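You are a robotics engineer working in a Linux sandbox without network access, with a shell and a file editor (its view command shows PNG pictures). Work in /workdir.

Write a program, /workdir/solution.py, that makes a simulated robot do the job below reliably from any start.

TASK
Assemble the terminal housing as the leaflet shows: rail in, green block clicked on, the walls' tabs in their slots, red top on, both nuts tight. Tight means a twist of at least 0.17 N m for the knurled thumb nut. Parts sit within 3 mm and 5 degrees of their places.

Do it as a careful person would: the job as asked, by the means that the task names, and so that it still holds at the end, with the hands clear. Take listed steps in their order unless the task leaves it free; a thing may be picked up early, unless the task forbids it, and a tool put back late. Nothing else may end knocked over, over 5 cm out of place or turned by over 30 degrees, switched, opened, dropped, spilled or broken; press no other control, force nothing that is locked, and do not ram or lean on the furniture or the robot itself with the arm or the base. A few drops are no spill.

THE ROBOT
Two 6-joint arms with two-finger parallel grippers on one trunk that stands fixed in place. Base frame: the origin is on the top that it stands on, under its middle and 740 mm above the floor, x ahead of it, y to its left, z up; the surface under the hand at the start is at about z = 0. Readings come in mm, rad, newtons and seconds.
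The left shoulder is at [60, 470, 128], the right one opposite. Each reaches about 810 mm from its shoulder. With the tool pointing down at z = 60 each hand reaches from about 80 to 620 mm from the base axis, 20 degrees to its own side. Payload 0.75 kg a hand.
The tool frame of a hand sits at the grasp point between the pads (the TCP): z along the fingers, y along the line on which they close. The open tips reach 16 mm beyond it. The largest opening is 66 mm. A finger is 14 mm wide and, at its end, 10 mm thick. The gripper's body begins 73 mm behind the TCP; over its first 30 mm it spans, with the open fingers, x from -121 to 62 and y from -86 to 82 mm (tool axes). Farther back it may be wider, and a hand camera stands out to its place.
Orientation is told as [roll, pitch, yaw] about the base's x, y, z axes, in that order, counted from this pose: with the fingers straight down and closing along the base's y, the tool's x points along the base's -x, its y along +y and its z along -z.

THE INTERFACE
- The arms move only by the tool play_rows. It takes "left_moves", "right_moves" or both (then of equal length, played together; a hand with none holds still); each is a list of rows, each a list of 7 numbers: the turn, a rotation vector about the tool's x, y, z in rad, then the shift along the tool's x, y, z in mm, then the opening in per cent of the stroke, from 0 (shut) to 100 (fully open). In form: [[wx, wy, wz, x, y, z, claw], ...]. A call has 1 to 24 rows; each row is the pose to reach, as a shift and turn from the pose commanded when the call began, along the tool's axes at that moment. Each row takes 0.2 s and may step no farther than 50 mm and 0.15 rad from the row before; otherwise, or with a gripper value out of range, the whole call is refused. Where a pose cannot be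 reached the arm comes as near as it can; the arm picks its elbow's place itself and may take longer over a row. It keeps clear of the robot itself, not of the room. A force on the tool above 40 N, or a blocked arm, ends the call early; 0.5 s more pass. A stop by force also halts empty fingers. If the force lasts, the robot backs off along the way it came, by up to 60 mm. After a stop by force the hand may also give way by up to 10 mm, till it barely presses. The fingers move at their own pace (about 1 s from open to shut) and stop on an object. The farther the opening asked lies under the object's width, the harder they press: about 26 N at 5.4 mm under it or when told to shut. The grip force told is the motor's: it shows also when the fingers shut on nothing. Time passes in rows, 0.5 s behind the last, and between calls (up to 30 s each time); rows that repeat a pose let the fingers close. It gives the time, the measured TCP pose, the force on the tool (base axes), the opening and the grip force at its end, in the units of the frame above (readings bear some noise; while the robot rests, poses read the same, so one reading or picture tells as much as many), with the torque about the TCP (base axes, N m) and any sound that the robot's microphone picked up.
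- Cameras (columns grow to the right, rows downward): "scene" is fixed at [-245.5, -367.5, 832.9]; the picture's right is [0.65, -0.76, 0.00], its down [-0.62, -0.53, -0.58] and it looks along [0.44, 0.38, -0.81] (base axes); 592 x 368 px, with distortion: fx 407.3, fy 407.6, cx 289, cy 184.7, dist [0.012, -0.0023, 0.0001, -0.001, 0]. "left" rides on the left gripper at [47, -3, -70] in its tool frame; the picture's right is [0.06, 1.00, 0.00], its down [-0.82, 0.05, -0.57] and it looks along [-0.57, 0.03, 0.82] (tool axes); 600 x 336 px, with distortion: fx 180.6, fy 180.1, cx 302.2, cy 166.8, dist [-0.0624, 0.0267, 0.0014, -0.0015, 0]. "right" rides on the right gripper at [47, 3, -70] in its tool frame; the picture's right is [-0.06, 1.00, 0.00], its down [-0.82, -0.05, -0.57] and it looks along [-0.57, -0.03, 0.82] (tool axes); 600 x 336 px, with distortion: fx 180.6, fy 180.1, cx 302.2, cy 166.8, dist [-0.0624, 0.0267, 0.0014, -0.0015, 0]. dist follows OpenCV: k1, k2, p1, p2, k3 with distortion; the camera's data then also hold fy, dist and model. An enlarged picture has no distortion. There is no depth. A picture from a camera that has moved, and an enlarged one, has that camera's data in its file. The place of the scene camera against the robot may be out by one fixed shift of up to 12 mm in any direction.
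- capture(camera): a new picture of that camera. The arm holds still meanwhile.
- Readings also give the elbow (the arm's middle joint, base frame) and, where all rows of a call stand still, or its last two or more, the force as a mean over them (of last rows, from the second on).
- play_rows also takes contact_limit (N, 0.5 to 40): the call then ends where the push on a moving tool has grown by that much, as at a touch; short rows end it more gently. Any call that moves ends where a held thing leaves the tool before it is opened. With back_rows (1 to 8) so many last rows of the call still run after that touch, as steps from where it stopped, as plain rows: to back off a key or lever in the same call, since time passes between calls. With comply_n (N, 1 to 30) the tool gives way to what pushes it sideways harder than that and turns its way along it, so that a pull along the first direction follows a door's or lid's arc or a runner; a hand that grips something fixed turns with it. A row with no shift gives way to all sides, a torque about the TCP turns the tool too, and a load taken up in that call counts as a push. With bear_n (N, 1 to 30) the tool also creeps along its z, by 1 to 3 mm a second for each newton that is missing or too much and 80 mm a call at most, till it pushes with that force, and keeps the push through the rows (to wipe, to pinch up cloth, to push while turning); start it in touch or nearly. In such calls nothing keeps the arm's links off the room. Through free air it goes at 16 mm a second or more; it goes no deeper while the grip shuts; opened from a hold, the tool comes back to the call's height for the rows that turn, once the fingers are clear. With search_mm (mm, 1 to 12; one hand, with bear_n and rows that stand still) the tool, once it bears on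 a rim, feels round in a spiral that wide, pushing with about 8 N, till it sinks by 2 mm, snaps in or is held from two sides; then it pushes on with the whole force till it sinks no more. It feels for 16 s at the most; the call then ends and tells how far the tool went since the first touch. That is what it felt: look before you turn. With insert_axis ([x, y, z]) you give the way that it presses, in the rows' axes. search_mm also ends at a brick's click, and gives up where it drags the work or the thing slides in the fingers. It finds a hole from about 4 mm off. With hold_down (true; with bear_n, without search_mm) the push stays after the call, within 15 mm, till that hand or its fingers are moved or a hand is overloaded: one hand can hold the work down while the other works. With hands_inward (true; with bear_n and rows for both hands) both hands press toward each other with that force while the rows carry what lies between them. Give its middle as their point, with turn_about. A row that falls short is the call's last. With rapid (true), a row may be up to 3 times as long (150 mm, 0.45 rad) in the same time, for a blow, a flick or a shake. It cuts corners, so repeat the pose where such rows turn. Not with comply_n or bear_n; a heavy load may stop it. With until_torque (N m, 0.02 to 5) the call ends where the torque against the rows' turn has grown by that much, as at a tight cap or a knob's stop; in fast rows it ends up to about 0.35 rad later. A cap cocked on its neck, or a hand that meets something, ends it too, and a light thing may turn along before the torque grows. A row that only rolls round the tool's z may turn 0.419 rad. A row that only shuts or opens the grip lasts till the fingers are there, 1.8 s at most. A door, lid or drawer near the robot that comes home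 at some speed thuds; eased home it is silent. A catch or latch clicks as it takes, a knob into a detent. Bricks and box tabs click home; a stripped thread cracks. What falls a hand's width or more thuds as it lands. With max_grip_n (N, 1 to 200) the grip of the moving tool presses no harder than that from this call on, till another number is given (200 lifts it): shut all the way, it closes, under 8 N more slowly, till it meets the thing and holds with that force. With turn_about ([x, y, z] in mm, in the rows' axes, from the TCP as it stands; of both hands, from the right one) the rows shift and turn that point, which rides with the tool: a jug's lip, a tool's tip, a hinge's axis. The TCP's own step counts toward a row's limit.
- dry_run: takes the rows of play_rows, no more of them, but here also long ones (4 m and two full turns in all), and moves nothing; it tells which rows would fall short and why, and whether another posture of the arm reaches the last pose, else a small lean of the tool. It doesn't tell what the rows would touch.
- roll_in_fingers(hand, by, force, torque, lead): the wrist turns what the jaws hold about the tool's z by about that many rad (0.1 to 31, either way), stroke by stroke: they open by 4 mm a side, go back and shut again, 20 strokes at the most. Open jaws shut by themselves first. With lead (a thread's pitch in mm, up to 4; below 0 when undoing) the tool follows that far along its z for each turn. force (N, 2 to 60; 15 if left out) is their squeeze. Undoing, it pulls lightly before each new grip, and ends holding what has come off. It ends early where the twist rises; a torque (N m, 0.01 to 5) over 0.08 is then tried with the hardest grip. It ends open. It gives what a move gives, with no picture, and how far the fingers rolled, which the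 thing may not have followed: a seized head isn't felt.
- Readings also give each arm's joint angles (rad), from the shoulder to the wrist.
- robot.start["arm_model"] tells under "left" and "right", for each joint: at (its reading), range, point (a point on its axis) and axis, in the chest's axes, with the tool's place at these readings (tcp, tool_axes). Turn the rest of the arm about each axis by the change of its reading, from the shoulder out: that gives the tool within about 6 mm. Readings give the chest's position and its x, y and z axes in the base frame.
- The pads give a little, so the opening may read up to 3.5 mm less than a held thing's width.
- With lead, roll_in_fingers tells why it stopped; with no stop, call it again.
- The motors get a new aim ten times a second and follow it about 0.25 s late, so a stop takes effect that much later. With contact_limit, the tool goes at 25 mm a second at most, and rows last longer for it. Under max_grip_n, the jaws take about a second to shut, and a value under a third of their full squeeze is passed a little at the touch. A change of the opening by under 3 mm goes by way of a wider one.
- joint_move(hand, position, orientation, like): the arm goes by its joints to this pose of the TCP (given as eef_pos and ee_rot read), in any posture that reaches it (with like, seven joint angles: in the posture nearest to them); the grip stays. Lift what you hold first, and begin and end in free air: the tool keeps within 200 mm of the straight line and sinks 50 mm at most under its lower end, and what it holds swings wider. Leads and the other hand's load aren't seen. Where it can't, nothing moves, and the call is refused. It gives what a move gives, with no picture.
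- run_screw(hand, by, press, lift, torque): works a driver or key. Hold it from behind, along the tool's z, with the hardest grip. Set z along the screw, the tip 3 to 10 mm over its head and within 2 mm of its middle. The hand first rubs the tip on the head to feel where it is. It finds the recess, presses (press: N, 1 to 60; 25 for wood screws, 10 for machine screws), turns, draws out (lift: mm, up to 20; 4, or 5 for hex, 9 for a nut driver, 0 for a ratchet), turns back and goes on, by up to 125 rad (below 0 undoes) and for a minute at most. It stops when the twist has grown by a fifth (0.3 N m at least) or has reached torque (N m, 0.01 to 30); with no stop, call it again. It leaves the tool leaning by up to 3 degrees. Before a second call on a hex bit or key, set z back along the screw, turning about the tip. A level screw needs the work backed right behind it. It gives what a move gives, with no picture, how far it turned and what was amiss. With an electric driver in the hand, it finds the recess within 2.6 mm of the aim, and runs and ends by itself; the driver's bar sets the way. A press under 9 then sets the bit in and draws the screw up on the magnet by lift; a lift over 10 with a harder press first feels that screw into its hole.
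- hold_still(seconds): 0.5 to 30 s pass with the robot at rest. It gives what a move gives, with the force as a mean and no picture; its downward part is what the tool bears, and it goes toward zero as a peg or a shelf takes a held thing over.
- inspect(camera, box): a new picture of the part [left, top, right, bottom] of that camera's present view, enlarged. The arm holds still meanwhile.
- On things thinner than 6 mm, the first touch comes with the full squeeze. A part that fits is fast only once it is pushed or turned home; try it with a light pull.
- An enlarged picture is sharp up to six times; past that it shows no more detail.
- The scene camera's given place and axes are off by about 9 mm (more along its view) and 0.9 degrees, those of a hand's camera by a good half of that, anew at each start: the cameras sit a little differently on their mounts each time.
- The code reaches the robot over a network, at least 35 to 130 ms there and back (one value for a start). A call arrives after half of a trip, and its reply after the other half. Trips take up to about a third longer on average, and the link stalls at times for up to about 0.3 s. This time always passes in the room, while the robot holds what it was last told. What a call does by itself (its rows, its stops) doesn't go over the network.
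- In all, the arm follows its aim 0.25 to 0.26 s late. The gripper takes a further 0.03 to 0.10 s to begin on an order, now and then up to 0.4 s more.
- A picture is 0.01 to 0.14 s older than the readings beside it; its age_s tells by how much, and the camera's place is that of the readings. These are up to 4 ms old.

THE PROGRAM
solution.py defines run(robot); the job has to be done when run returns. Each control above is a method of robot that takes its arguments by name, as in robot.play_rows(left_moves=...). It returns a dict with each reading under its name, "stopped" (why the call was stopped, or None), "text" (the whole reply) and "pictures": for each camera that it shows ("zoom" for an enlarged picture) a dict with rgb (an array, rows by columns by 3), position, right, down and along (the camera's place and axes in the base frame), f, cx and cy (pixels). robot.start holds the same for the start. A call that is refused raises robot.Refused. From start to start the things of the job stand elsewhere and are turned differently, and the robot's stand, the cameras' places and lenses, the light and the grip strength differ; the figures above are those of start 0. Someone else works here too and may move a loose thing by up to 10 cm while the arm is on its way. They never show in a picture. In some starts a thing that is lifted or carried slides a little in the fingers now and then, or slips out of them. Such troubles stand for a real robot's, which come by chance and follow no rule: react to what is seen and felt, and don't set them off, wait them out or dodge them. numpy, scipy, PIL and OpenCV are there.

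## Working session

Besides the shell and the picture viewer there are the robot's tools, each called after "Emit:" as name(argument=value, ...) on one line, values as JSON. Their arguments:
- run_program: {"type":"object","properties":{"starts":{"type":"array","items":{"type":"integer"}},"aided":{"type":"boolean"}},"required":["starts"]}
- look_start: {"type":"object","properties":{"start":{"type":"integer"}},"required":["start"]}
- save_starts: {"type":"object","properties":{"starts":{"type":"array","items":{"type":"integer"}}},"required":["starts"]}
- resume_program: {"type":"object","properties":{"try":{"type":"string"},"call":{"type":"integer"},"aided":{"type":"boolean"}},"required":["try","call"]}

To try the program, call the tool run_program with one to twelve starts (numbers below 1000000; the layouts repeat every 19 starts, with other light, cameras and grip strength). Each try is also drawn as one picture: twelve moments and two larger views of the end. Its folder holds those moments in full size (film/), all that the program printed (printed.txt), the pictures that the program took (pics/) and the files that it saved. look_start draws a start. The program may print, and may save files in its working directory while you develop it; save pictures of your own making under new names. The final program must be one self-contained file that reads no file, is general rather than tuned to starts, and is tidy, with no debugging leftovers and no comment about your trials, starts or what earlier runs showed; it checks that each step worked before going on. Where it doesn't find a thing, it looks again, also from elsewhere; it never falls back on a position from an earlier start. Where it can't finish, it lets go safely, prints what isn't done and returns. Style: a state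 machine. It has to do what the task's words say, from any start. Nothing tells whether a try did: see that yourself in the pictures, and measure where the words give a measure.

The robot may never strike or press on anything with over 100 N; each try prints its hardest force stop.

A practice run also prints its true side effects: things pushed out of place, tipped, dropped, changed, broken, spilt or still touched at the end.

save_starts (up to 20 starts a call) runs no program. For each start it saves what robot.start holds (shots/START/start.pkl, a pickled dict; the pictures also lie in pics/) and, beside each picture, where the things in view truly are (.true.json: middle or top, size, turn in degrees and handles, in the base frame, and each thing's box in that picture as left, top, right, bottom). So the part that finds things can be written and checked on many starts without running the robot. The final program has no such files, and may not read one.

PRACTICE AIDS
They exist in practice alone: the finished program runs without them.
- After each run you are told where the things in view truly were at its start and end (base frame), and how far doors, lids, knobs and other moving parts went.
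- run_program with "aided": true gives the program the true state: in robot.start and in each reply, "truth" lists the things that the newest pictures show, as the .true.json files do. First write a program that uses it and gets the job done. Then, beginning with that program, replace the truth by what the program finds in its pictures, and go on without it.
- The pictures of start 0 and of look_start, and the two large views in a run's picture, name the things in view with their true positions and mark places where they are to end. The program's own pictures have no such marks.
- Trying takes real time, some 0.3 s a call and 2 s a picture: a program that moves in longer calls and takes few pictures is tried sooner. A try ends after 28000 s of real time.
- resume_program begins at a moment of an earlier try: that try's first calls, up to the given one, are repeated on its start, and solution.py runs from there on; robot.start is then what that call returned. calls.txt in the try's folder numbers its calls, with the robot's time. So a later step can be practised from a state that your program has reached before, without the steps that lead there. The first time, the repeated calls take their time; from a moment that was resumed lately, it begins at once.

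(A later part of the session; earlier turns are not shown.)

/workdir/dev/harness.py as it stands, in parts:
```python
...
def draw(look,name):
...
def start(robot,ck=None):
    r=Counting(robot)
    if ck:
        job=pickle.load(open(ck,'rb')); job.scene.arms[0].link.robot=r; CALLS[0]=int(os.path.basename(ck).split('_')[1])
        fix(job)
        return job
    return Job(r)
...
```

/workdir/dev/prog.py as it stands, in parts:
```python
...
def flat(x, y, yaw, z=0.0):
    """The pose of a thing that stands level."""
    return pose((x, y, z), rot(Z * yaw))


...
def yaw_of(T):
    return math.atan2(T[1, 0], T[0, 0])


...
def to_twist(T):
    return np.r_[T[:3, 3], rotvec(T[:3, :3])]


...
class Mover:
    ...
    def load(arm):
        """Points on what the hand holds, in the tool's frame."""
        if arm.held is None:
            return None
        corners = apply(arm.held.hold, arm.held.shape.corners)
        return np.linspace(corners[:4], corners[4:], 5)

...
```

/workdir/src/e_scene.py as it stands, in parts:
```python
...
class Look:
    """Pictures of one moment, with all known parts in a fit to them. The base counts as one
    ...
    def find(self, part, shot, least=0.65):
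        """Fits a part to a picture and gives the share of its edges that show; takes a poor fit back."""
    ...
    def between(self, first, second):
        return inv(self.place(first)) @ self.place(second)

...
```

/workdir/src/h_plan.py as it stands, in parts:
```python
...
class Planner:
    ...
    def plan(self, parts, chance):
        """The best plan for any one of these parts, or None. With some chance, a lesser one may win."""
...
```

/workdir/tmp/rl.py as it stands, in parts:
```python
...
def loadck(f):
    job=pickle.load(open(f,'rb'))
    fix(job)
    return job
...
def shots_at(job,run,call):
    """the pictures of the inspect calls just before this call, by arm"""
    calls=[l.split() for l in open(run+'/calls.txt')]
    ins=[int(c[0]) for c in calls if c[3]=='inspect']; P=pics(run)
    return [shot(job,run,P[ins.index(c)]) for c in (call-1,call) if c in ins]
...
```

```bash
cd /workdir && for s in 134 133; do echo "== $s"; grep -h " TT " runs/038_start$s/notes.txt | awk '{ if ($3!=p) {printf "\n%s(fr %s w %s F %s): ", $3,$9,$11,$13; p=$3}; printf "[%s %.2f %d] ", $5,$7,$15-$16 }' | sed 's/\.00//g'; echo; done | cut -c1-420
```

```text
== 134

t0.03(fr 0.065 w 22.40 F 27.10): [-147.5 0.07 159] [-146.4 0.05 159] 
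t0.30(fr 0.065 w 21.20 F 27.10): [-129.1 0.06 149] [-111.9 0.14 132] [-94.9 0.08 115] [-77.6 0.10 97] [-60.4 0.07 80] [-43.2 0.06 63] [-26.1 0.07 46] [-8.7 0.08 29] [8.3 0.10 12] [25.7 0.09 -6] [42.8 0.08 -23] [60.0 0.07 -40] [77.2 0.09 -57] [94.3 0.10 -74] [111.6 0.11 -91] [128.8 0.11 -108] [146.0 0.08 234] [163.1 0.08 217] 
t0.03(fr 0.059 w 21.60 F 27): [-147.5 0.08 213] [-146.3 0.10 212] 
t0.30(fr 0.059 w 21.60 F 27): [-129.1 0.10 195] [-112.1 0.11 178] [-94.8 0.09 160] [-77.7 0.12 144] [-60.6 0.21 126] 
t0.03(fr 0.059 w 21.60 F 27.30): [-59.0 0.19 125] [-57.7 0.19 124] [-56.1 0.23 122] [-55.0 0.18 121] [-53.6 0.26 120] [-51.9 0.22 118] [-50.5 0.29 117] [-49.3 0.28 116] [-47.8 0.24 114] [-46.3 0.30 113] [-44.9 0.32 112] [-43.6 0.34 111] 
STOP(fr 0.059 w 21.60 F 27.20): [-43.6 0.34 111] 
more(fr 0.059 w 21.60 F 27.40): [-42.3 0.33 110] [-41.0 0.35 109] [-39.7 0.39 107] [-37.8 0.41 106] [-36.5 0.39 105] [-35.4 0.42 104] [-33.5 0.49 103] [-32.4 0.41 102] 
regrip(fr 0.049 w 22.90 F 27.50): [-148.7 0.01 102] 
again(fr 0.049 w 22.90 F 27.20): [-148.1 0.25 101] [-146.4 0.21 101] [-145.2 0.24 101] [-143.6 0.23 101] [-142.4 0.19 101] [-140.9 0.17 101] [-139.2 0.10 101] [-138.0 0.10 101] [-135.8 -0 101] [-134.6 0.10 101] 
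regrip(fr 0.059 w 23.30 F 27.10): [-148.8 0.02 101] 
again(fr 0.059 w 23.30 F 27.30): [-147.9 0.25 101] [-146.6 0.27 101] [-144.9 0.20 101] [-143.7 0.22 101] [-142.1 0.17 101] [-140.7 0.14 101] [-139.3 0.13 101] [-138.0 0.11 101] [-136.4 0.11 101] [-135.0 0.09 101] 
back(fr 0.059 w 22.70 F 26.80): [-136.6 -0.33 101] [-138.5 -0.35 102] [-140.2 -0.29 102] [-141.8 -0.30 102] [-143.7 -0.26 103] [-145.5 -0.27 103] [-147.0 -0.23 103] [-148.7 -0.25 103] [-150.6 -0.25 104] [-152.4 -0.23 104] [-153.9 -0.17 104] [-156.1 -0.21 104] [-157.8 -0.17 104] [-159.4 -0.12 104] [-161.3 -0.11 104] [-162.9 -0.12 104] [-164.8 -0.11 104] 
t0.03(fr 0.070 w 22.70 F 26.80): [-147.5 0.08 196] [-146.5 0.10 195] 
t0.30(fr 0.070 w 22.70 F 27.40): [-129.1 0.09 178] [-112.2 0.15 161] [-94.8 0.11 144] [-77.8 0.14 127] [-60.4 0.11 109] [-42.9 0.07 92] [-25.9 0.08 75] [-8.5 0.10 57] [8.7 0.07 40] [25.6 0.08 23] [42.7 0.12 6] [59.8 0.11 -12] [76.6 0.32 -28] 
t0.03(fr 0.070 w 22.80 F 26.70): [78.2 0.31 -28] [79.4 0.26 -28] [81.5 0.25 -28] [82.7 0.25 -29] [83.9 0.25 -29] [85.5 0.21 -29] [87.4 0.15 -29] [88.9 0.20 -29] [89.7 0.17 -29] [91.6 0.14 -29] [93.0 0.16 -29] 
t0.30(fr 0.070 w 21.40 F 27.60): [110.0 0.28 -32] 
t0.03(fr 0.070 w 21.40 F 26.60): [111.2 0.42 -33] 
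STOP(fr 0.070 w 21.40 F 26.60): [111.2 0.42 -33] 
more(fr 0.070 w 21.40 F 26.70): [112.5 0.42 -34] [113.9 0.40 -35] [115.3 0.46 -36] [116.6 0.48 -37] [117.9 0.49 -38] [119.3 0.52 -39] [120.6 0.53 -40] [122.4 0.49 -41] 
regrip(fr 0.070 w 21.50 F 26.70): [-148.9 0.04 -41] 
again(fr 0.070 w 21.50 F 26.90): [-148.8 0.48 -41] [-147.3 0.45 -42] [-146.0 0.52 -42] [-144.6 0.45 -42] [-143.1 0.46 -43] [-141.6 0.46 -43] [-140.1 0.36 -43] [-138.7 0.40 -43] [-137.2 0.39 -44] [-135.1 0.29 -44] 
regrip(fr 0.070 w 21.40 F 27): [-148.7 0 -44] 
again(fr 0.070 w 21.40 F 27.40): [-148.0 0.36 -44] [-147.0 0.42 -44] [-145.8 0.51 -44] [-144.1 0.43 -45] [-142.7 0.49 -45] [-141.3 0.45 -45] [-139.8 0.42 -45] [-138.3 0.43 -46] [-136.9 0.42 -46] [-135.7 0.37 -46] 
back(fr 0.070 w 22.20 F 27.20): [-136.8 -0.11 -46] [-138.7 -0.06 -46] [-140.4 -0.01 -46] [-142.1 -0.03 -46] [-143.8 -0.09 -46] [-145.3 -0.21 -46] [-146.9 -0.33 -46] [-148.2 -0.39 -46] [-149.5 -0.50 -45] [-151.3 -0.48 -45] [-153.1 -0.50 -43] [-155.0 -0.54 -42] [-156.8 -0.38 -42] [-158.2 -0.45 -41] [-160.1 -0.42 -41] [-162.2 -0.38 -41] [-163.7 -0.36 -40] 
== 133

t0.03(fr 0.059 w 22.30 F 24): [-147.7 0.09 136] [-146.3 0.06 136] 
t0.30(fr 0.059 w 21.40 F 24.20): [-129.2 0.09 125] [-112.1 0.07 108] [-95.2 0.12 91] [-77.9 0.11 74] [-60.8 0.10 57] [-43.4 0.09 39] [-26.2 0.12 22] [-8.8 0.13 5] [8.2 0.14 -12] [25.8 0.12 -30] [42.6 0.13 -47] [59.9 0.13 -64] [76.8 0.12 -81] [93.9 0.14 262] [111.5 0.13 245] [128.5 0.11 228] [145.8 0.13 211] [163.1 0.06 193] 
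t0.03(fr 0.059 w 21.30 F 23.70): [-147.5 0.04 190] [-146.1 0.07 189] 
t0.30(fr 0.059 w 21.30 F 23.70): [-128.9 0.10 172] [-111.8 0.09 154] [-94.6 0.06 137] [-77.6 0.15 120] [-60.7 0.25 103] 
t0.03(fr 0.059 w 21.30 F 23.80): [-59.2 0.26 102] [-57.8 0.23 100] [-56.5 0.28 99] [-54.8 0.22 98] [-53.6 0.28 96] [-52.1 0.18 95] [-50.6 0.23 94] [-49.3 0.35 93] [-47.9 0.34 91] [-46.5 0.40 90] 
STOP(fr 0.059 w 21.30 F 23.50): [-46.5 0.40 90] 
more(fr 0.059 w 21.30 F 24.30): [-44.7 0.32 89] [-44.1 0.43 88] [-42.8 0.44 87] [-40.8 0.49 86] [-39.6 0.39 85] [-37.8 0.40 85] [-36.6 0.40 84] [-34.7 0.36 84] 
regrip(fr 0.059 w 22.80 F 24): [-148.9 -0.04 84] 
again(fr 0.059 w 22.70 F 23.70): [-148.0 0.13 84] [-146.5 0.12 84] [-145.0 0.07 84] [-143.8 0.10 84] [-142.2 0.11 84] [-141.0 0.04 84] [-139.2 0.06 84] [-138.3 0.03 84] [-136.5 0.04 84] [-135.2 0.10 84] 
regrip(fr 0.059 w 23 F 23.10): [-149.0 -0.03 84] 
again(fr 0.059 w 22.90 F 24.40): [-148.0 0.14 84] [-146.8 0.12 84] [-145.1 0.14 84] [-143.9 0.08 84] [-142.4 0.13 84] [-140.9 0.09 84] [-139.6 0.06 84] [-138.0 0.05 84] [-136.5 0.03 84] [-135.4 0.13 84] 
back(fr 0.059 w 21.80 F 23.80): [-136.5 -0.44 86] [-138.5 -0.40 88] [-140.2 -0.38 89] [-141.9 -0.40 91] [-143.6 -0.33 93] [-145.7 -0.30 95] [-147.3 -0.31 96] [-148.9 -0.29 98] [-150.8 -0.28 100] [-152.4 -0.27 101] [-154.1 -0.23 103] [-155.9 -0.22 105] [-157.8 -0.22 107] [-159.7 -0.22 109] [-161.5 -0.15 111] [-162.8 -0.17 112] [-164.5 -0.15 114] 
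t0.03(fr 0.059 w 22 F 23.70): [-147.8 0.07 232] [-146.7 0.16 236] 
t0.30(fr 0.059 w 21.50 F 24): [-129.5 0.08 219] [-112.4 0.09 202] [-95.0 0.10 185] [-77.8 0.12 168] [-60.8 0.12 151] [-43.6 0.11 134] [-26.6 0.09 117] [-9.1 0.09 99] [8.1 0.09 82] [25.2 0.10 65] [42.1 0.14 48] [59.4 0.11 31] [76.8 0.13 14] [93.9 0.07 -3] [111.1 0.09 -21] [128.2 0.12 -38] [145.4 0.12 -55] [162.8 0.09 -72] 
t0.03(fr 0.059 w 21.40 F 24.30): [-147.8 0.13 -75] [-146.7 0.11 -76] 
t0.30(fr 0.059 w 21.40 F 24.10): [-129.3 0.12 266] [-112.3 0.09 249] [-95.0 0.12 232] [-77.9 0.12 215] [-60.5 0.14 197] [-43.8 0.28 181] 
t0.03(fr 0.059 w 21.40 F 24.50): [-42.2 0.25 179] [-40.8 0.28 178] [-39.3 0.30 176] [-38.0 0.28 175] [-36.6 0.32 174] [-35.3 0.28 172] [-33.8 0.36 171] [-32.5 0.35 170] 
STOP(fr 0.059 w 21.40 F 24.10): [-32.5 0.35 170] 
more(fr 0.059 w 21.40 F 24.10): [-31.2 0.38 168] [-29.6 0.38 167] [-28.4 0.43 166] [-26.9 0.41 165] [-25.5 0.45 164] [-24.2 0.47 163] [-22.2 0.42 162] [-21.1 0.44 163] 
regrip(fr 0.059 w 22.80 F 23.70): [-149.2 0.02 162] 
again(fr 0.059 w 22.70 F 24.10): [-148.4 0.31 162] [-147.1 0.27 162] [-145.9 0.32 162] [-144.5 0.25 162] [-143.0 0.27 161] [-141.4 0.29 161] [-140.0 0.26 161] [-138.6 0.22 161] [-137.3 0.26 161] [-135.9 0.27 161] 
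regrip(fr 0.059 w 22.40 F 24): [-148.9 0.04 161] 
again(fr 0.059 w 22.20 F 24.30): [-148.4 0.36 161] [-147.2 0.34 161] [-145.3 0.31 160] [-143.9 0.30 160] [-142.6 0.32 160] [-141.1 0.28 160] [-139.8 0.25 160] [-138.3 0.26 160] [-136.9 0.21 160] [-135.4 0.23 160] 
back(fr 0.059 w 23.10 F 24.40): [-137.2 -0.18 160] [-138.8 -0.19 160] [-140.6 -0.16 160] [-142.2 -0.12 160] [-144.0 -0.17 160] [-145.8 -0.14 160] [-147.7 -0.06 160] [-149.3 -0.07 160] [-151.1 -0.04 160] [-152.8 0.01 160] [-154.2 0.02 160] [-155.8 -0.17 160] [-157.7 -0.17 160] [-158.9 -0.32 160] [-160.9 -0.47 161] [-162.1 -0.43 162] [-163.9 -0.42 164] 
```

```bash
cd /workdir && python3 - <<'E'
import pickle,glob
s=pickle.load(open(sorted(glob.glob('shots/*/start.pkl'))[0],'rb'))
print(s['arm_model']['left']['range'])
E
awk '$1>=640 && $1<=720' runs/033_start17/notes.txt | grep -v "settle " | cut -c1-170 | head -70
```

```text
[[-3.05433, 3.05433], [-1.81514, 1.22173], [0.0, 0.0], [0.03491, 3.10669], [-3.05433, 3.05433], [-1.8326, 2.19911], [-3.05433, 3.05433]]
642    settled 1.64 5
643 grip 22.50 33.10 [-0.2 -1.1 0.7]
644 == BRING
645 hold nut 0.98 [0.0 0.3 -1.3 -0.1 -0.2 0.0]
650 relate nut 1 [65.7 74.5] [100.0 100.0] [-0.7 0.5 0.9 0.4 0.4 -0.0] base [0.3 -0.0 0.0]
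650 == ALIGN
653 relate nut 1 [58.6 75.8] [97.5 100.0] [-0.1 0.2 0.4 0.4 0.6 -0.0] base [0.1 0.0 0.0]
657    settled 0.53 4
657 aligned [-0.1 -0.5 -0.7]
657 == INSERT
658 in 8.07 [0.0 0.1]
658 == THREAD
661 relate nut 1 [66.8 76.5] [100.0 100.0] [-1.7 1.4 0.0 0.3 0.7 -0.1] base [0.1 -0.2 0.1]
661 thread [-1.7 1.4 8.1]
664 relate nut 1 [67.8 76.7] [100.0 100.0] [-1.8 0.5 -0.5 0.2 1.2 0.2] base [0.3 0.3 -0.2]
664 == ALIGN
667 relate nut 1 [57.7 77.9] [100.0 100.0] [-0.9 0.3 0.6 0.4 1.3 -0.1] base [0.2 0.0 0.1]
677    settled 2.08 9
677 aligned [-0.1 -2.0 -0.9]
677 == INSERT
678 in 9.25 [-0.0 -1.6]
678 == THREAD
681 relate nut 1 [55.6 76.5] [100.0 100.0] [-1.3 1.2 -0.3 0.2 0.4 -0.2] base [0.9 -0.7 0.2]
681 thread [-1.5 1.3 7.8]
684 relate nut 1 [59.4 77.2] [100.0 100.0] [-0.9 -0.3 -0.6 0.1 0.6 0.3] base [0.8 0.2 -0.2]
684 == ALIGN
687 relate nut 1 [52.0 75.8] [100.0 100.0] [-0.7 -0.2 0.0 0.1 0.7 0.0] base [0.3 0.1 -0.0]
688    settled 0.39 1
688 aligned [0.1 0.4 -0.6]
688 == INSERT
689 in 7.87 [1.1 0.1]
689 == THREAD
692 relate nut 1 [55.3 76.5] [100.0 100.0] [-0.8 0.5 0.1 0.2 0.9 0.1] base [0.5 -0.2 -0.1]
692 thread [-1.3 1.3 7.9]
695 relate nut 1 [66.8 73.3] [100.0 100.0] [0.0 0.1 0.6 0.2 0.8 0.0] base [-0.0 -0.0 -0.0]
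695 == ALIGN
698 relate nut 1 [57.3 76.9] [100.0 100.0] [-0.5 0.0 -0.6 0.2 0.9 0.1] base [0.1 0.1 -0.0]
701    settled 0.09 3
701 aligned [0.0 -0.0 0.2]
701 == INSERT
702 in 8.77 [-0.5 -0.9]
702 == THREAD
705 relate nut 1 [57.8 76.1] [100.0 100.0] [0.0 0.4 0.1 0.2 0.7 0.0] base [0.0 -0.1 0.0]
705 thread [0.5 -0.3 8.8]
708 relate nut 1 [57.0 79.0] [100.0 100.0] [1.4 0.1 -0.3 0.0 0.5 -0.0] base [-0.8 0.0 0.0]
708 == ALIGN
711 relate nut 1 [55.4 76.4] [100.0 100.0] [-1.6 -0.1 0.4 0.2 0.8 0.1] base [0.5 0.1 -0.0]
713    settled 0.37 2
713 aligned [0.1 -0.4 0.2]
713 == INSERT
714 in 7.75 [0.2 0.1]
714 == THREAD
717 relate nut 1 [55.1 77.1] [100.0 100.0] [-0.8 1.3 0.2 0.1 0.3 -0.1] base [0.4 -0.6 0.2]
717 thread [-1.1 1.4 7.8]
720 relate nut 1 [56.0 74.7] [100.0 100.0] [-0.7 0.5 0.2 0.2 0.5 0.0] base [0.2 -0.0 0.0]
720 == ALIGN
```

View /workdir/runs/033_start17/look_661.jpg

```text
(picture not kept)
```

```bash
cd /workdir && sed -n '/^class Body/,$p' src/b_vision.py
```

```text
class Body:
    """A part in a fit. Its doubt counts from the world, or from the camera of `rides_with`."""

    def __init__(self, shape, place, doubt, rides_with=None):
        self.shape, self.place, self.doubt, self.rides_with = shape, place, doubt, rides_with


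class Fit:
    """Finds the poses of cameras and parts together, from the parts' edges in the pictures."""

    PIXEL_NOISE = 0.9

    def __init__(self, pictures, bodies, screens=()):
        """screens: solids that hide things, each as (the picture or body they move with, planes)."""
        self.pictures, self.bodies, self.screens = list(pictures), list(bodies), list(screens)
        self.slot = {id(node): slice(6 * i, 6 * i + 6) for i, node in enumerate(self.pictures + self.bodies)}
        self.size = 6 * len(self.slot)
        self.priors = [(None, p, p.camera, np.linalg.inv(p.doubt)) for p in self.pictures]
        self.priors += [(b.rides_with, b, inv(self._pose(b.rides_with)) @ b.place, np.linalg.inv(b.doubt))
                        for b in self.bodies]
        self.pairs = []
        self.covariance = np.linalg.inv(self._prior_terms()[0])
        self.random = np.random.default_rng(0)

    @staticmethod
    def _pose(node):
        return np.eye(4) if node is None else node.camera if isinstance(node, Picture) else node.place

    def _move(self, step):
        for picture in self.pictures:
            picture.camera = picture.camera @ from_twist(step[self.slot[id(picture)]])
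        for body in self.bodies:
            body.place = body.place @ from_twist(step[self.slot[id(body)]])

    def state(self):
        return [p.camera for p in self.pictures], [b.place for b in self.bodies], list(self.pairs), self.covariance

    def restore(self, state):
        cameras, places, self.pairs, self.covariance = state
        for picture, camera in zip(self.pictures, cameras):
            picture.camera = camera
        for body, place in zip(self.bodies, places):
            body.place = place

    def _between(self, a, b):
        """The pose of b seen from a, and its derivative by the state."""
        relative = inv(self._pose(a)) @ self._pose(b)
        J = np.zeros((6, self.size))
        J[:, self.slot[id(b)]] = np.eye(6)
        if a is not None:
            J[:, self.slot[id(a)]] = -adjoint(inv(relative))
        return relative, J

    def _prior_terms(self):
        H, g = np.zeros((self.size, self.size)), np.zeros(self.size)
        for a, b, expected, information in self.priors:
            relative, J = self._between(a, b)
            H += J.T @ information @ J
            g -= J.T @ information @ to_twist(inv(expected) @ relative)
        return H, g

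    def edges(self, picture, body):
        solids = [moved_planes(b.place, b.shape.solids) for b in self.bodies if b is not body]
        solids += [moved_planes(self._pose(node), planes) for node, planes in self.screens]
        return Edges(picture, body.shape, body.place, np.concatenate(solids))

    def _pixel_slopes(self, picture, body, points):
        local, J = self._between(picture, body)
        seen = apply(local, points)
        lens = np.zeros((len(points), 2, 3))
        lens[:, 0, 0] = lens[:, 1, 1] = 1
        lens[:, :, 2] = -seen[:, :2] / seen[:, 2:]
        shift = lens @ local[:3, :3] * (picture.f / seen[:, 2])[:, None, None]
        return np.concatenate([shift, np.cross(points[:, None], shift)], axis=2) @ J

    def search(self, picture, body):
        """Tries poses all over the present doubt and moves to the one whose edges suit best."""
        edges = self.edges(picture, body)
        if len(edges.pixel) < 8:
            return
        pick = np.linspace(0, len(edges.pixel) - 1, min(len(edges.pixel), 160)).astype(int)
        either = edges.channel[pick] == ANY
        root = np.linalg.cholesky(self.covariance + 1e-12 * np.eye(self.size))
        slopes = self._pixel_slopes(picture, body, edges.point[pick]).reshape(-1, self.size) @ root
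        _, gains, modes = np.linalg.svd(slopes, full_matrices=False)
        gains, modes = gains[:6] / math.sqrt(len(pick)) + 1e-6, modes[:6]
        shifts = (slopes @ modes.T).astype(np.float32)
        used, layer = np.unique(edges.channel[pick], return_inverse=True)
        normal, weight = edges.normal[pick].astype(np.float32), edges.weight[pick].astype(np.float32)
        pool = np.zeros((1, 6))
        for sigma, radius, count, kept in ((2.5, None, 7000, 40), (2.5, 7, 3000, 20), (1.5, 3, 2000, 8),
                                           (1.2, 1.3, 1000, 1)):
            smooth = picture.blurred(sigma)
            planes = [smooth @ CHANNELS[c] for c in used]
            level = (smooth.mean(axis=2) + 25) * 8 / sigma
            gx, gy = (np.pad([cv2.Sobel(p, -1, i, 1 - i) / level for p in planes], ((0, 0), (1, 1), (1, 1)))
                      for i in (1, 0))
            width = 1.3 * np.ones(6) if radius is None else np.minimum(0.7, radius / gains)
            trials = pool[np.arange(count) % len(pool)] + self.random.normal(size=(count, 6)) * width
            trials = np.r_[pool, trials]
            at = edges.pixel[pick] + (trials.astype(np.float32) @ shifts.T).reshape(len(trials), -1, 2)
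            u, v = (np.clip(at[..., i] + 1.5, 0, picture.size[i] + 1).astype(np.int32) for i in (0, 1))
            response = gx[layer, v, u] * normal[:, 0] + gy[layer, v, u] * normal[:, 1]
            response[:, either] = np.abs(response[:, either])
            merit = (response / (np.abs(response) + 0.06)) @ weight / weight.sum() - 0.004 * (trials ** 2).sum(1)
            pool = trials[np.argsort(-merit)[:kept]]
        self._move(root @ modes.T @ pool[0])

    def _edge_terms(self, picture, body, reach):
        edges = self.edges(picture, body)
        if len(edges.pixel) == 0:
            return np.zeros((0, self.size)), np.zeros(0), np.zeros(0)
        offset, clarity = edges.match(picture, reach)
        J = np.einsum("ni,nij->nj", edges.normal, self._pixel_slopes(picture, body, edges.point))
        return J, offset, clarity * edges.weight

    def refine(self, reaches=(6, 3, 2, 2)):
        """Gauss-Newton on the distances to the nearest suitable edges."""
        for reach in reaches if self.pairs else ():
            J, offset, weight = (np.concatenate(t) for t in zip(*(self._edge_terms(*p, reach) for p in self.pairs)))
            H0, g0 = self._prior_terms()
            step = np.zeros(self.size)
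            for softness in (0.6 * reach, 0.35 * reach, 0.3 * reach):
                w = weight / (1 + ((offset - J @ step) / softness) ** 2) ** 2 / self.PIXEL_NOISE ** 2
                H = H0 + J.T @ (J * w[:, None])
                step = np.linalg.solve(H, g0 + J.T @ (w * offset))
            self._move(step)
            self.covariance = np.linalg.inv(H)

    def add(self, picture, body):
        self.search(picture, body)
        self.pairs.append((picture, body))
        self.refine()

    def evidence(self, picture, body):
        """What the edges alone tell of the camera's twist against the body: information and gradient."""
        J, offset, weight = self._edge_terms(picture, body, 2)
        J, w = J[:, self.slot[id(picture)]], weight / (1 + (offset / 0.6) ** 2) ** 2 / self.PIXEL_NOISE ** 2
        return J.T @ (J * w[:, None]), J.T @ (w * offset)

    def support(self, picture, body):
        """The share of the expected edges that the picture bears out, and how many there are."""
        edges = self.edges(picture, body)
        if len(edges.pixel) < 6:
            return 0.0, 0
        offset, clarity = edges.match(picture, 3)
        good = (np.abs(offset) < edges.tolerance) * np.minimum(1, 2 * clarity)
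        return float(np.average(good, weights=edges.weight * np.where(edges.channel == ANY, 0.5, 1))), len(good)

    def doubt(self, a, b):
        """The covariance of b's pose seen from a."""
        J = self._between(a, b)[1]
        return J @ self.covariance @ J.T
```

```bash
cd /workdir && ls runs/033_start17/ck_6[56]* ; for r in runs/03[3578]_*; do echo -n "$r: "; grep " relate " $r/notes.txt | awk '{gsub(/[][]/,""); if ($4==1) {n++; if ($5<70) lo++; s+=$5; t+=$6}} END {printf "n %d watcher base share mean %.0f (<70: %d) holder %.0f\n", n, s/n, lo, t/n}'; done
```

```text
runs/033_start17/ck_650_ALIGN.pkl
runs/033_start17/ck_657_INSERT.pkl
runs/033_start17/ck_658_THREAD.pkl
runs/033_start17/ck_664_ALIGN.pkl
runs/033_start12: n 45 watcher base share mean 93 (<70: 0) holder 82
runs/033_start13: n 4 watcher base share mean 95 (<70: 0) holder 98
runs/033_start14: n 45 watcher base share mean 90 (<70: 0) holder 83
runs/033_start15: n 25 watcher base share mean 95 (<70: 0) holder 96
runs/033_start16: n 47 watcher base share mean 89 (<70: 0) holder 81
runs/033_start17: n 82 watcher base share mean 83 (<70: 19) holder 80
runs/035_start125: n 49 watcher base share mean 85 (<70: 9) holder 74
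runs/035_start131: n 45 watcher base share mean 92 (<70: 0) holder 71
runs/037_start129: n 50 watcher base share mean 89 (<70: 1) holder 85
runs/037_start134: n 48 watcher base share mean 88 (<70: 1) holder 86
runs/038_start133: n 51 watcher base share mean 91 (<70: 0) holder 82
runs/038_start134: n 49 watcher base share mean 90 (<70: 1) holder 87
```

```bash
cd /workdir/tmp && cat > t2.py <<'E'
from rl import *
import copy
def test(run,ck,call):
    job=loadck(f'/workdir/runs/{run}/{ck}'); sc=job.scene; part=job.plan.part
    shots=shots_at(job,'/workdir/runs/'+run,call)
    return job,sc,part,shots
run='033_start17'
job=loadck(f'/workdir/runs/{run}/ck_650_ALIGN.pkl'); sc=job.scene; part=job.plan.part
shots=shots_at(job,'/workdir/runs/'+run,650)
print([s.arm.name for s in shots],[s.q.round(2) for s in shots])
for p in sc.parts:
    if p.seat is not None: print(p.kind,p.seat[:3,3],np.degrees(yaw_of(p.seat)))
RD=prog.READING_DOUBT.copy()
for k in (1,9,100):
    prog.READING_DOUBT=RD*k
    look=Look(sc,*shots,apart=part,slack=1)
    c0=[s.camera.copy() for s in shots]
    sh=np.array([[look.find(sc.base,s,0.4),look.find(part,s,0.6)] for s in shots])
    print(k,(sh*100).ravel(),'rel',to_twist(inv(job.plan.seat)@look.between(sc.base,part))*[1,1,1,57,57,57],'cam',[to_twist(inv(c)@s.camera)*[1,1,1,57,57,57] for c,s in zip(c0,shots)])
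    draw(look,f'/workdir/tmp/o_{k}.jpg')
E
python3 t2.py
```

```text
['right', 'left'] [array([ 1.6, -0.6,  2.1, -0.5,  0.9,  0.6]), array([-1.3,  0.7,  0.9,  0. ,  1.6, -2.4])]
rail [ 0.2 -0.  16. ] 179.9165239867133
block [-0.6 -0.3 26.5] -0.0280951950592095
wall [ -0.7 -23.    8. ] 0.12310535283124101
wall [ 0.6 23.5  8. ] 179.98270058842823
top [-0.8  0.3 62.5] -0.21085796232737458
nut [54.6  0.6 72.5] 90.00001033969737
1 [ 66.  100.   74.9 100. ] rel [-1.6  2.3 27.   0.4  0.5 -0.1] cam [array([-0.2, -0.5, -0.2,  0.1, -0. ,  0.1]), array([ 0.1,  0.2, -0.1,  0. , -0. , -0.1])]
9 [ 66.4 100.   73.3 100. ] rel [-1.4  2.3 26.8  0.2  0.4 -0.1] cam [array([-0.8, -1. , -0.6, -0. , -0. ,  0.2]), array([ 0.4,  0.2, -0.2,  0.1, -0.2, -0.2])]
100 [ 80.8 100.   82.7 100. ] rel [-1.8  2.6 25.9 -0.3 -0.6 -0.5] cam [array([-1.8, -5.6, -4. , -0.9,  0.2,  0.1]), array([ 0.5, -2.1, -0. , -0.8, -0.3,  0.2])]
```

```bash
cd /workdir/tmp && python3 -c "
import cv2,numpy as np
cv2.imwrite('o.jpg',np.vstack([cv2.imread('o_1.jpg'),cv2.imread('o_100.jpg')]))"; cd ..; grep " relate " runs/033_start17/notes.txt | awk '{gsub(/[][]/,""); if ($4==1) printf "%s:%s %d/%d; ", $1,$3,$5,$6}'; echo; echo; grep " relate " runs/035_start125/notes.txt | awk '{gsub(/[][]/,""); if ($4==1) printf "%s:%s %d/%d; ", $1,$3,$5,$6}'
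```

```text
104:rail 97/84; 107:rail 100/100; 116:rail 98/96; 122:rail 98/100; 137:block 96/100; 140:block 95/90; 155:block 97/94; 216:wall 92/92; 220:wall 95/93; 223:wall 93/95; 233:wall 93/92; 239:wall 94/92; 257:wall 93/94; 261:wall 89/93; 264:wall 92/91; 277:wall 92/91; 280:wall 91/93; 295:wall 93/94; 301:wall 92/91; 319:top 76/0; 322:top 91/0; 327:top 90/0; 333:top 91/0; 407:nut 91/98; 410:nut 89/97; 414:nut 88/92; 417:nut 92/99; 422:nut 90/94; 431:nut 91/94; 443:nut 91/94; 455:nut 91/94; 466:nut 91/94; 477:nut 92/96; 504:nut 91/97; 525:nut 92/96; 542:nut 77/77; 545:nut 79/76; 550:nut 80/75; 553:nut 79/75; 556:nut 81/76; 569:nut 81/75; 572:nut 79/78; 575:nut 79/75; 586:nut 80/75; 589:nut 80/77; 592:nut 79/75; 599:nut 78/77; 602:nut 78/76; 605:nut 79/79; 612:nut 78/77; 615:nut 76/74; 650:nut 65/74; 653:nut 58/75; 661:nut 66/76; 664:nut 67/76; 667:nut 57/77; 681:nut 55/76; 684:nut 59/77; 687:nut 52/75; 692:nut 55/76; 695:nut 66/73; 698:nut 57/76; 705:nut 57/76; 708:nut 57/79; 711:nut 55/76; 717:nut 55/77; 720:nut 56/74; 723:nut 56/77; 733:nut 57/78; 736:nut 59/77; 768:nut 96/67; 771:nut 96/67; 779:nut 96/63; 782:nut 97/95; 787:nut 96/78; 798:nut 96/79; 808:nut 96/79; 817:nut 95/75; 826:nut 96/79; 836:nut 96/76; 847:nut 96/75; 863:nut 97/83; 

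83:rail 92/100; 86:rail 94/88; 97:rail 90/95; 103:rail 94/98; 119:block 92/99; 122:block 92/94; 133:block 94/93; 148:wall 90/93; 152:wall 90/92; 155:wall 85/90; 167:wall 90/90; 173:wall 91/90; 227:wall 88/88; 231:wall 89/89; 234:wall 89/90; 247:wall 87/90; 253:wall 87/87; 271:top 63/0; 274:top 93/0; 286:top 94/0; 289:top 93/0; 297:top 94/0; 300:top 94/0; 310:top 94/0; 316:top 95/0; 333:nut 89/98; 336:nut 86/93; 342:nut 90/95; 345:nut 88/94; 350:nut 91/95; 360:nut 89/94; 369:nut 90/95; 379:nut 90/94; 388:nut 91/94; 397:nut 91/96; 429:nut 91/97; 454:nut 91/96; 475:nut 72/72; 478:nut 65/63; 492:nut 67/75; 495:nut 70/76; 500:nut 64/67; 513:nut 71/63; 524:nut 69/76; 532:nut 68/81; 542:nut 69/80; 551:nut 67/77; 560:nut 66/68; 587:nut 72/100; 
```

View /workdir/tmp/o.jpg

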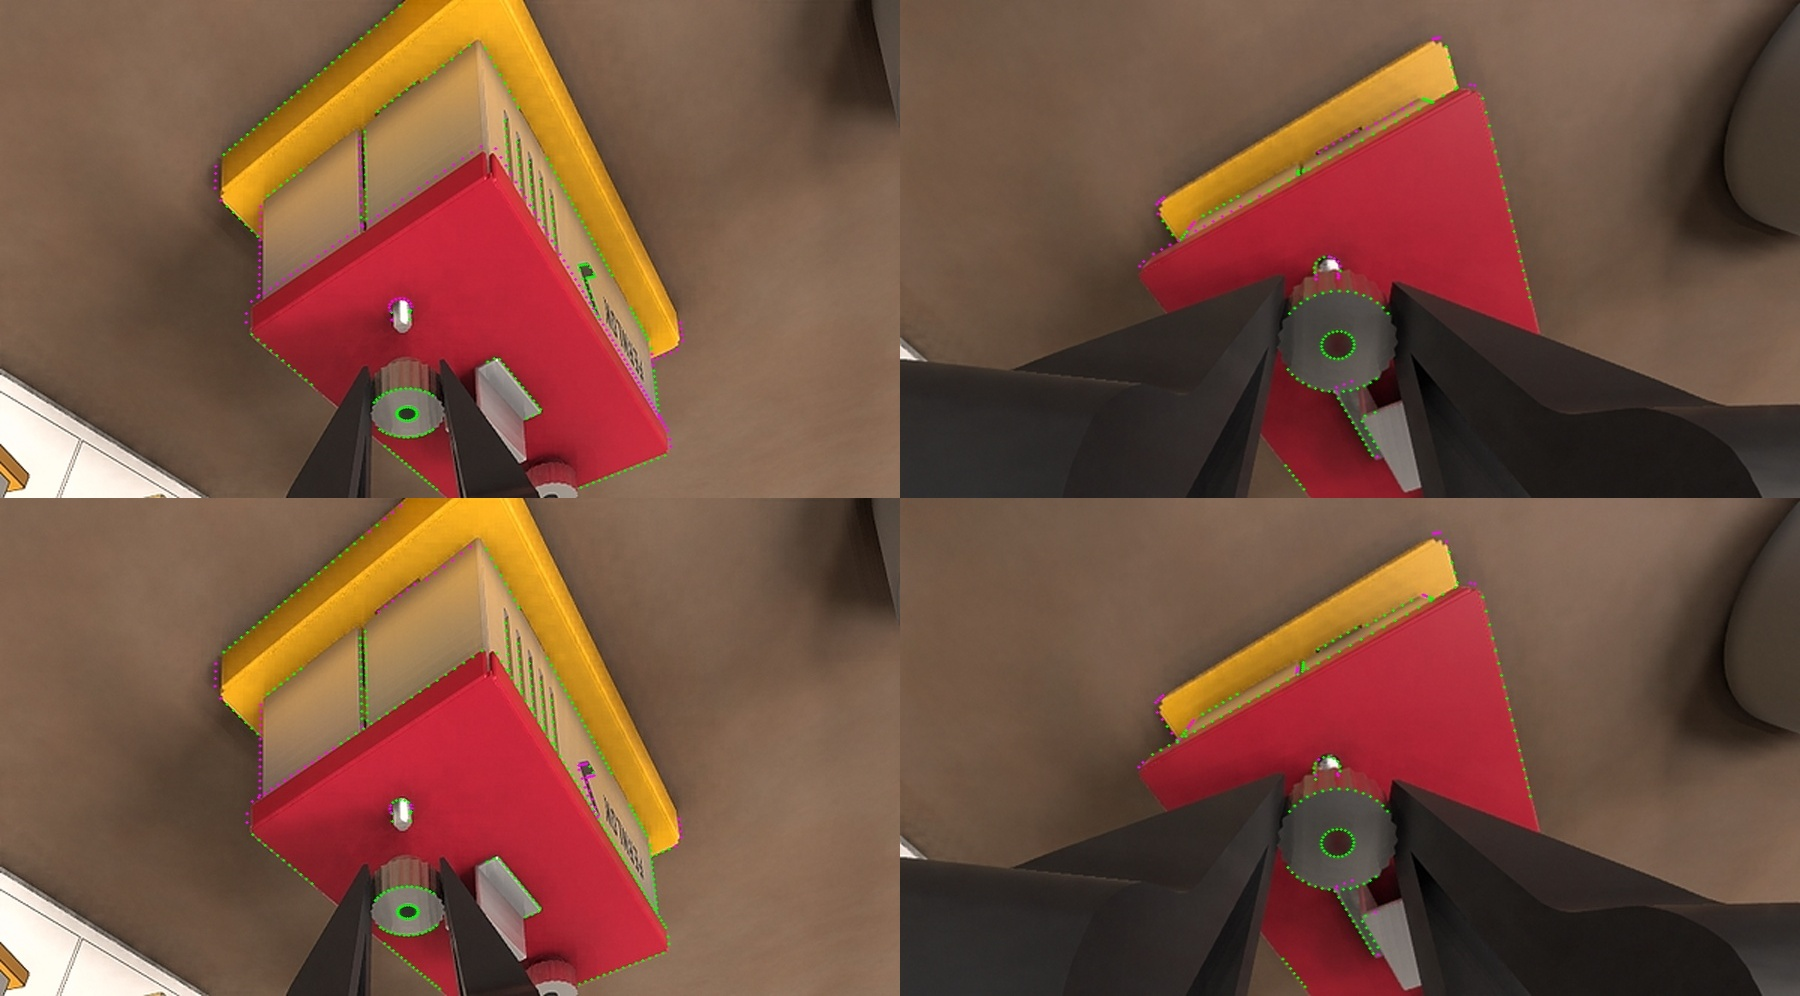

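```bash
cd /workdir/tmp && cat > t3.py <<'E'
from rl import *
def go(run,call):
    ck=sorted(glob.glob(f'/workdir/runs/{run}/ck_{call:03d}_*.pkl'))[0]
    job=loadck(ck); sc=job.scene; part=job.plan.part
    shots=shots_at(job,'/workdir/runs/'+run,call)
    print(run,call,os.path.basename(ck),len(shots))
    for rep in range(2):
      for p in [sc.parts[6],sc.parts[4],sc.parts[5]]:
        look=Look(sc,*shots,apart=p,slack=1)
        sh=np.array([[look.find(sc.base,s,0.4),look.find(p,s,0.5)] for s in shots])
        f=look.between(sc.base,p); e=to_twist(inv(p.seat)@f)
        print('  ',p.kind,(sh*100).ravel(),'old',p.seat[:3,3],'new',f[:3,3],'turn',e[3:]*57)
        if sh.any(axis=0).all(): p.seat=p.seat@flat(*e[LEVEL])
    look=Look(sc,*shots,apart=part,slack=1)
    sh=np.array([[look.find(sc.base,s,0.4),look.find(part,s,0.6)] for s in shots])
    print('  after',(sh*100).ravel(),'rel',to_twist(inv(job.plan.seat)@look.between(sc.base,part))*[1,1,1,57,57,57])
go('033_start17',650); go('033_start17',542); go('033_start17',407); go('035_start125',475); go('035_start125',333)
E
python3 t3.py
```

```text
033_start17 650 ck_650_ALIGN.pkl 2
   top [83.7 97.3 76.4 86.3] old [-0.8  0.3 62.5] new [-0.1 -0.4 62.7] turn [ 0.2  0.9 -0.1]
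   wall [79.8  0.  88.6  0. ] old [ -0.7 -23.    8. ] new [ -0.7 -23.    8. ] turn [-0. -0. -0.]
   wall [73.6 65.6 88.7 80.2] old [ 0.6 23.5  8. ] new [ 0.5 23.2  7.8] turn [ 0.5 -0.3 -0.1]
   top [81.  97.  74.4 90.2] old [-0.1 -0.4 62.5] new [ 0.7 -0.8 62.2] turn [-0.1  0.6  0. ]
   wall [ 85.9 100.   82.1 100. ] old [ -0.7 -23.    8. ] new [  0.3 -22.6   8. ] turn [-0.1  0.2  0.4]
   wall [81.9 86.4 82.9  0. ] old [ 0.5 23.2  8. ] new [ 0.2 22.9  7.7] turn [ 0.5 -0.4 -0. ]
  after [ 83.6 100.   81.9 100. ] rel [-0.   1.1 26.   0.1 -0.1 -0.3]
033_start17 542 ck_542_ALIGN.pkl 2
   top [87.9 93.2 77.5 85.3] old [-0.8  0.3 62.5] new [ 1.4 -0.1 61.9] turn [-0.1  0.2  0.1]
   wall [ 90.6 100.   85.9  91.3] old [ -0.7 -23.    8. ] new [ -0.1 -22.2   7.7] turn [-0.   0.1  0.3]
   wall [91.   0.  86.4 87. ] old [ 0.6 23.5  8. ] new [ 0.6 22.6  7.8] turn [-0.2 -0.1  0.3]
   top [88.5 93.2 78.5 85.3] old [ 1.4 -0.1 62.5] new [ 1.4 -0.1 61.9] turn [-0.1  0.2  0. ]
   wall [90.3 79.9 86.3 91.2] old [ -0.1 -22.2   8. ] new [ -0.1 -21.8   7.8] turn [0.  0.1 0.3]
   wall [91.4  0.  86.5 89.8] old [ 0.6 22.6  8. ] new [ 0.6 22.5  8. ] turn [-0.  0. -0.]
  after [88.5 89.9 86.6 97.1] rel [ 0.2 -0.1 28.6  0.6  0.5 -0.2]
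033_start17 407 ck_407_ALIGN.pkl 2
   top [92.6 93.8  0.  94.2] old [-0.8  0.3 62.5] new [-0.5 -0.3 62. ] turn [0.1 0.1 0. ]
   wall [92.5  0.  96.2  0. ] old [ -0.7 -23.    8. ] new [ -0.7 -23.    8. ] turn [0. 0. 0.]
   wall [92.5  0.  96.2  0. ] old [ 0.6 23.5  8. ] new [ 0.6 23.5  8. ] turn [0. 0. 0.]
   top [90.7 93.8  0.  94.9] old [-0.5 -0.3 62.5] new [-0.5 -0.3 62. ] turn [ 0.1  0.1 -0. ]
   wall [92.5  0.  96.2  0. ] old [ -0.7 -23.    8. ] new [ -0.7 -23.    8. ] turn [ 0.  0. -0.]
   wall [92.5  0.  96.2  0. ] old [ 0.6 23.5  8. ] new [ 0.6 23.5  8. ] turn [-0. -0.  0.]
  after [ 92.5 100.   96.2 100. ] rel [ 0.2 -1.7 21.4 -0.5 -0.1 -0.1]
035_start125 475 ck_475_ALIGN.pkl 2
   top [93.8 91.7 87.1 87.9] old [-0.2  1.2 62.5] new [ 0.6  0.3 63.2] turn [0.1 0.1 0. ]
   wall [92.4 96.4 91.5  0. ] old [ 0.7 23.1  8. ] new [-0.1 23.3  8.3] turn [-0.6  0.  -0. ]
   wall [ 93.8   0.   89.1 100. ] old [  0.9 -22.7   8. ] new [  0.8 -22.1   7.7] turn [-0.1 -0.  -0.2]
   top [92.4 92.2 82.5 84.1] old [ 0.6  0.3 62.5] new [ 2.1  0.3 63.1] turn [ 0.1 -1.   0.2]
   wall [89.6 96.5 85.9  0. ] old [-0.1 23.3  8. ] new [-0.5 23.3  8.5] turn [-0.7 -0.2 -0. ]
   wall [89.2  0.  84.3 54.7] old [  0.8 -22.1   8. ] new [  0.4 -23.2   8.3] turn [ 0.3 -0.3  0.5]
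  after [ 75.6  88.4  81.8 100. ] rel [-1.1 -1.7 27.5 -0.5 -0.4  0. ]
035_start125 333 ck_333_ALIGN.pkl 2
   top [100.   88.3   0.   96.5] old [-0.2  1.2 62.5] new [-0.1  0.3 62.6] turn [0.2 0.1 0. ]
   wall [94.3 98.5 98.1  0. ] old [ 0.7 23.1  8. ] new [ 0.6 24.4  7.8] turn [ 0.  -0.1  0.4]
   wall [94.7  0.  98.1  0. ] old [  0.9 -22.7   8. ] new [  0.9 -22.7   8. ] turn [ 0. -0. -0.]
   top [99.3 89.1  0.  96.5] old [-0.1  0.3 62.5] new [-0.1  0.3 62.6] turn [ 0.2  0.1 -0. ]
   wall [94.1 98.5 98.1  0. ] old [ 0.6 24.4  8. ] new [ 0.5 24.4  7.9] turn [-0.1 -0.1  0.1]
   wall [94.2  0.  98.1  0. ] old [  0.9 -22.7   8. ] new [  0.9 -22.7   8. ] turn [ 0.  0. -0.]
  after [ 94.6 100.   97.8 100. ] rel [ 0.7  3.3 27.9 -0.8 -0.4 -0.3]
```

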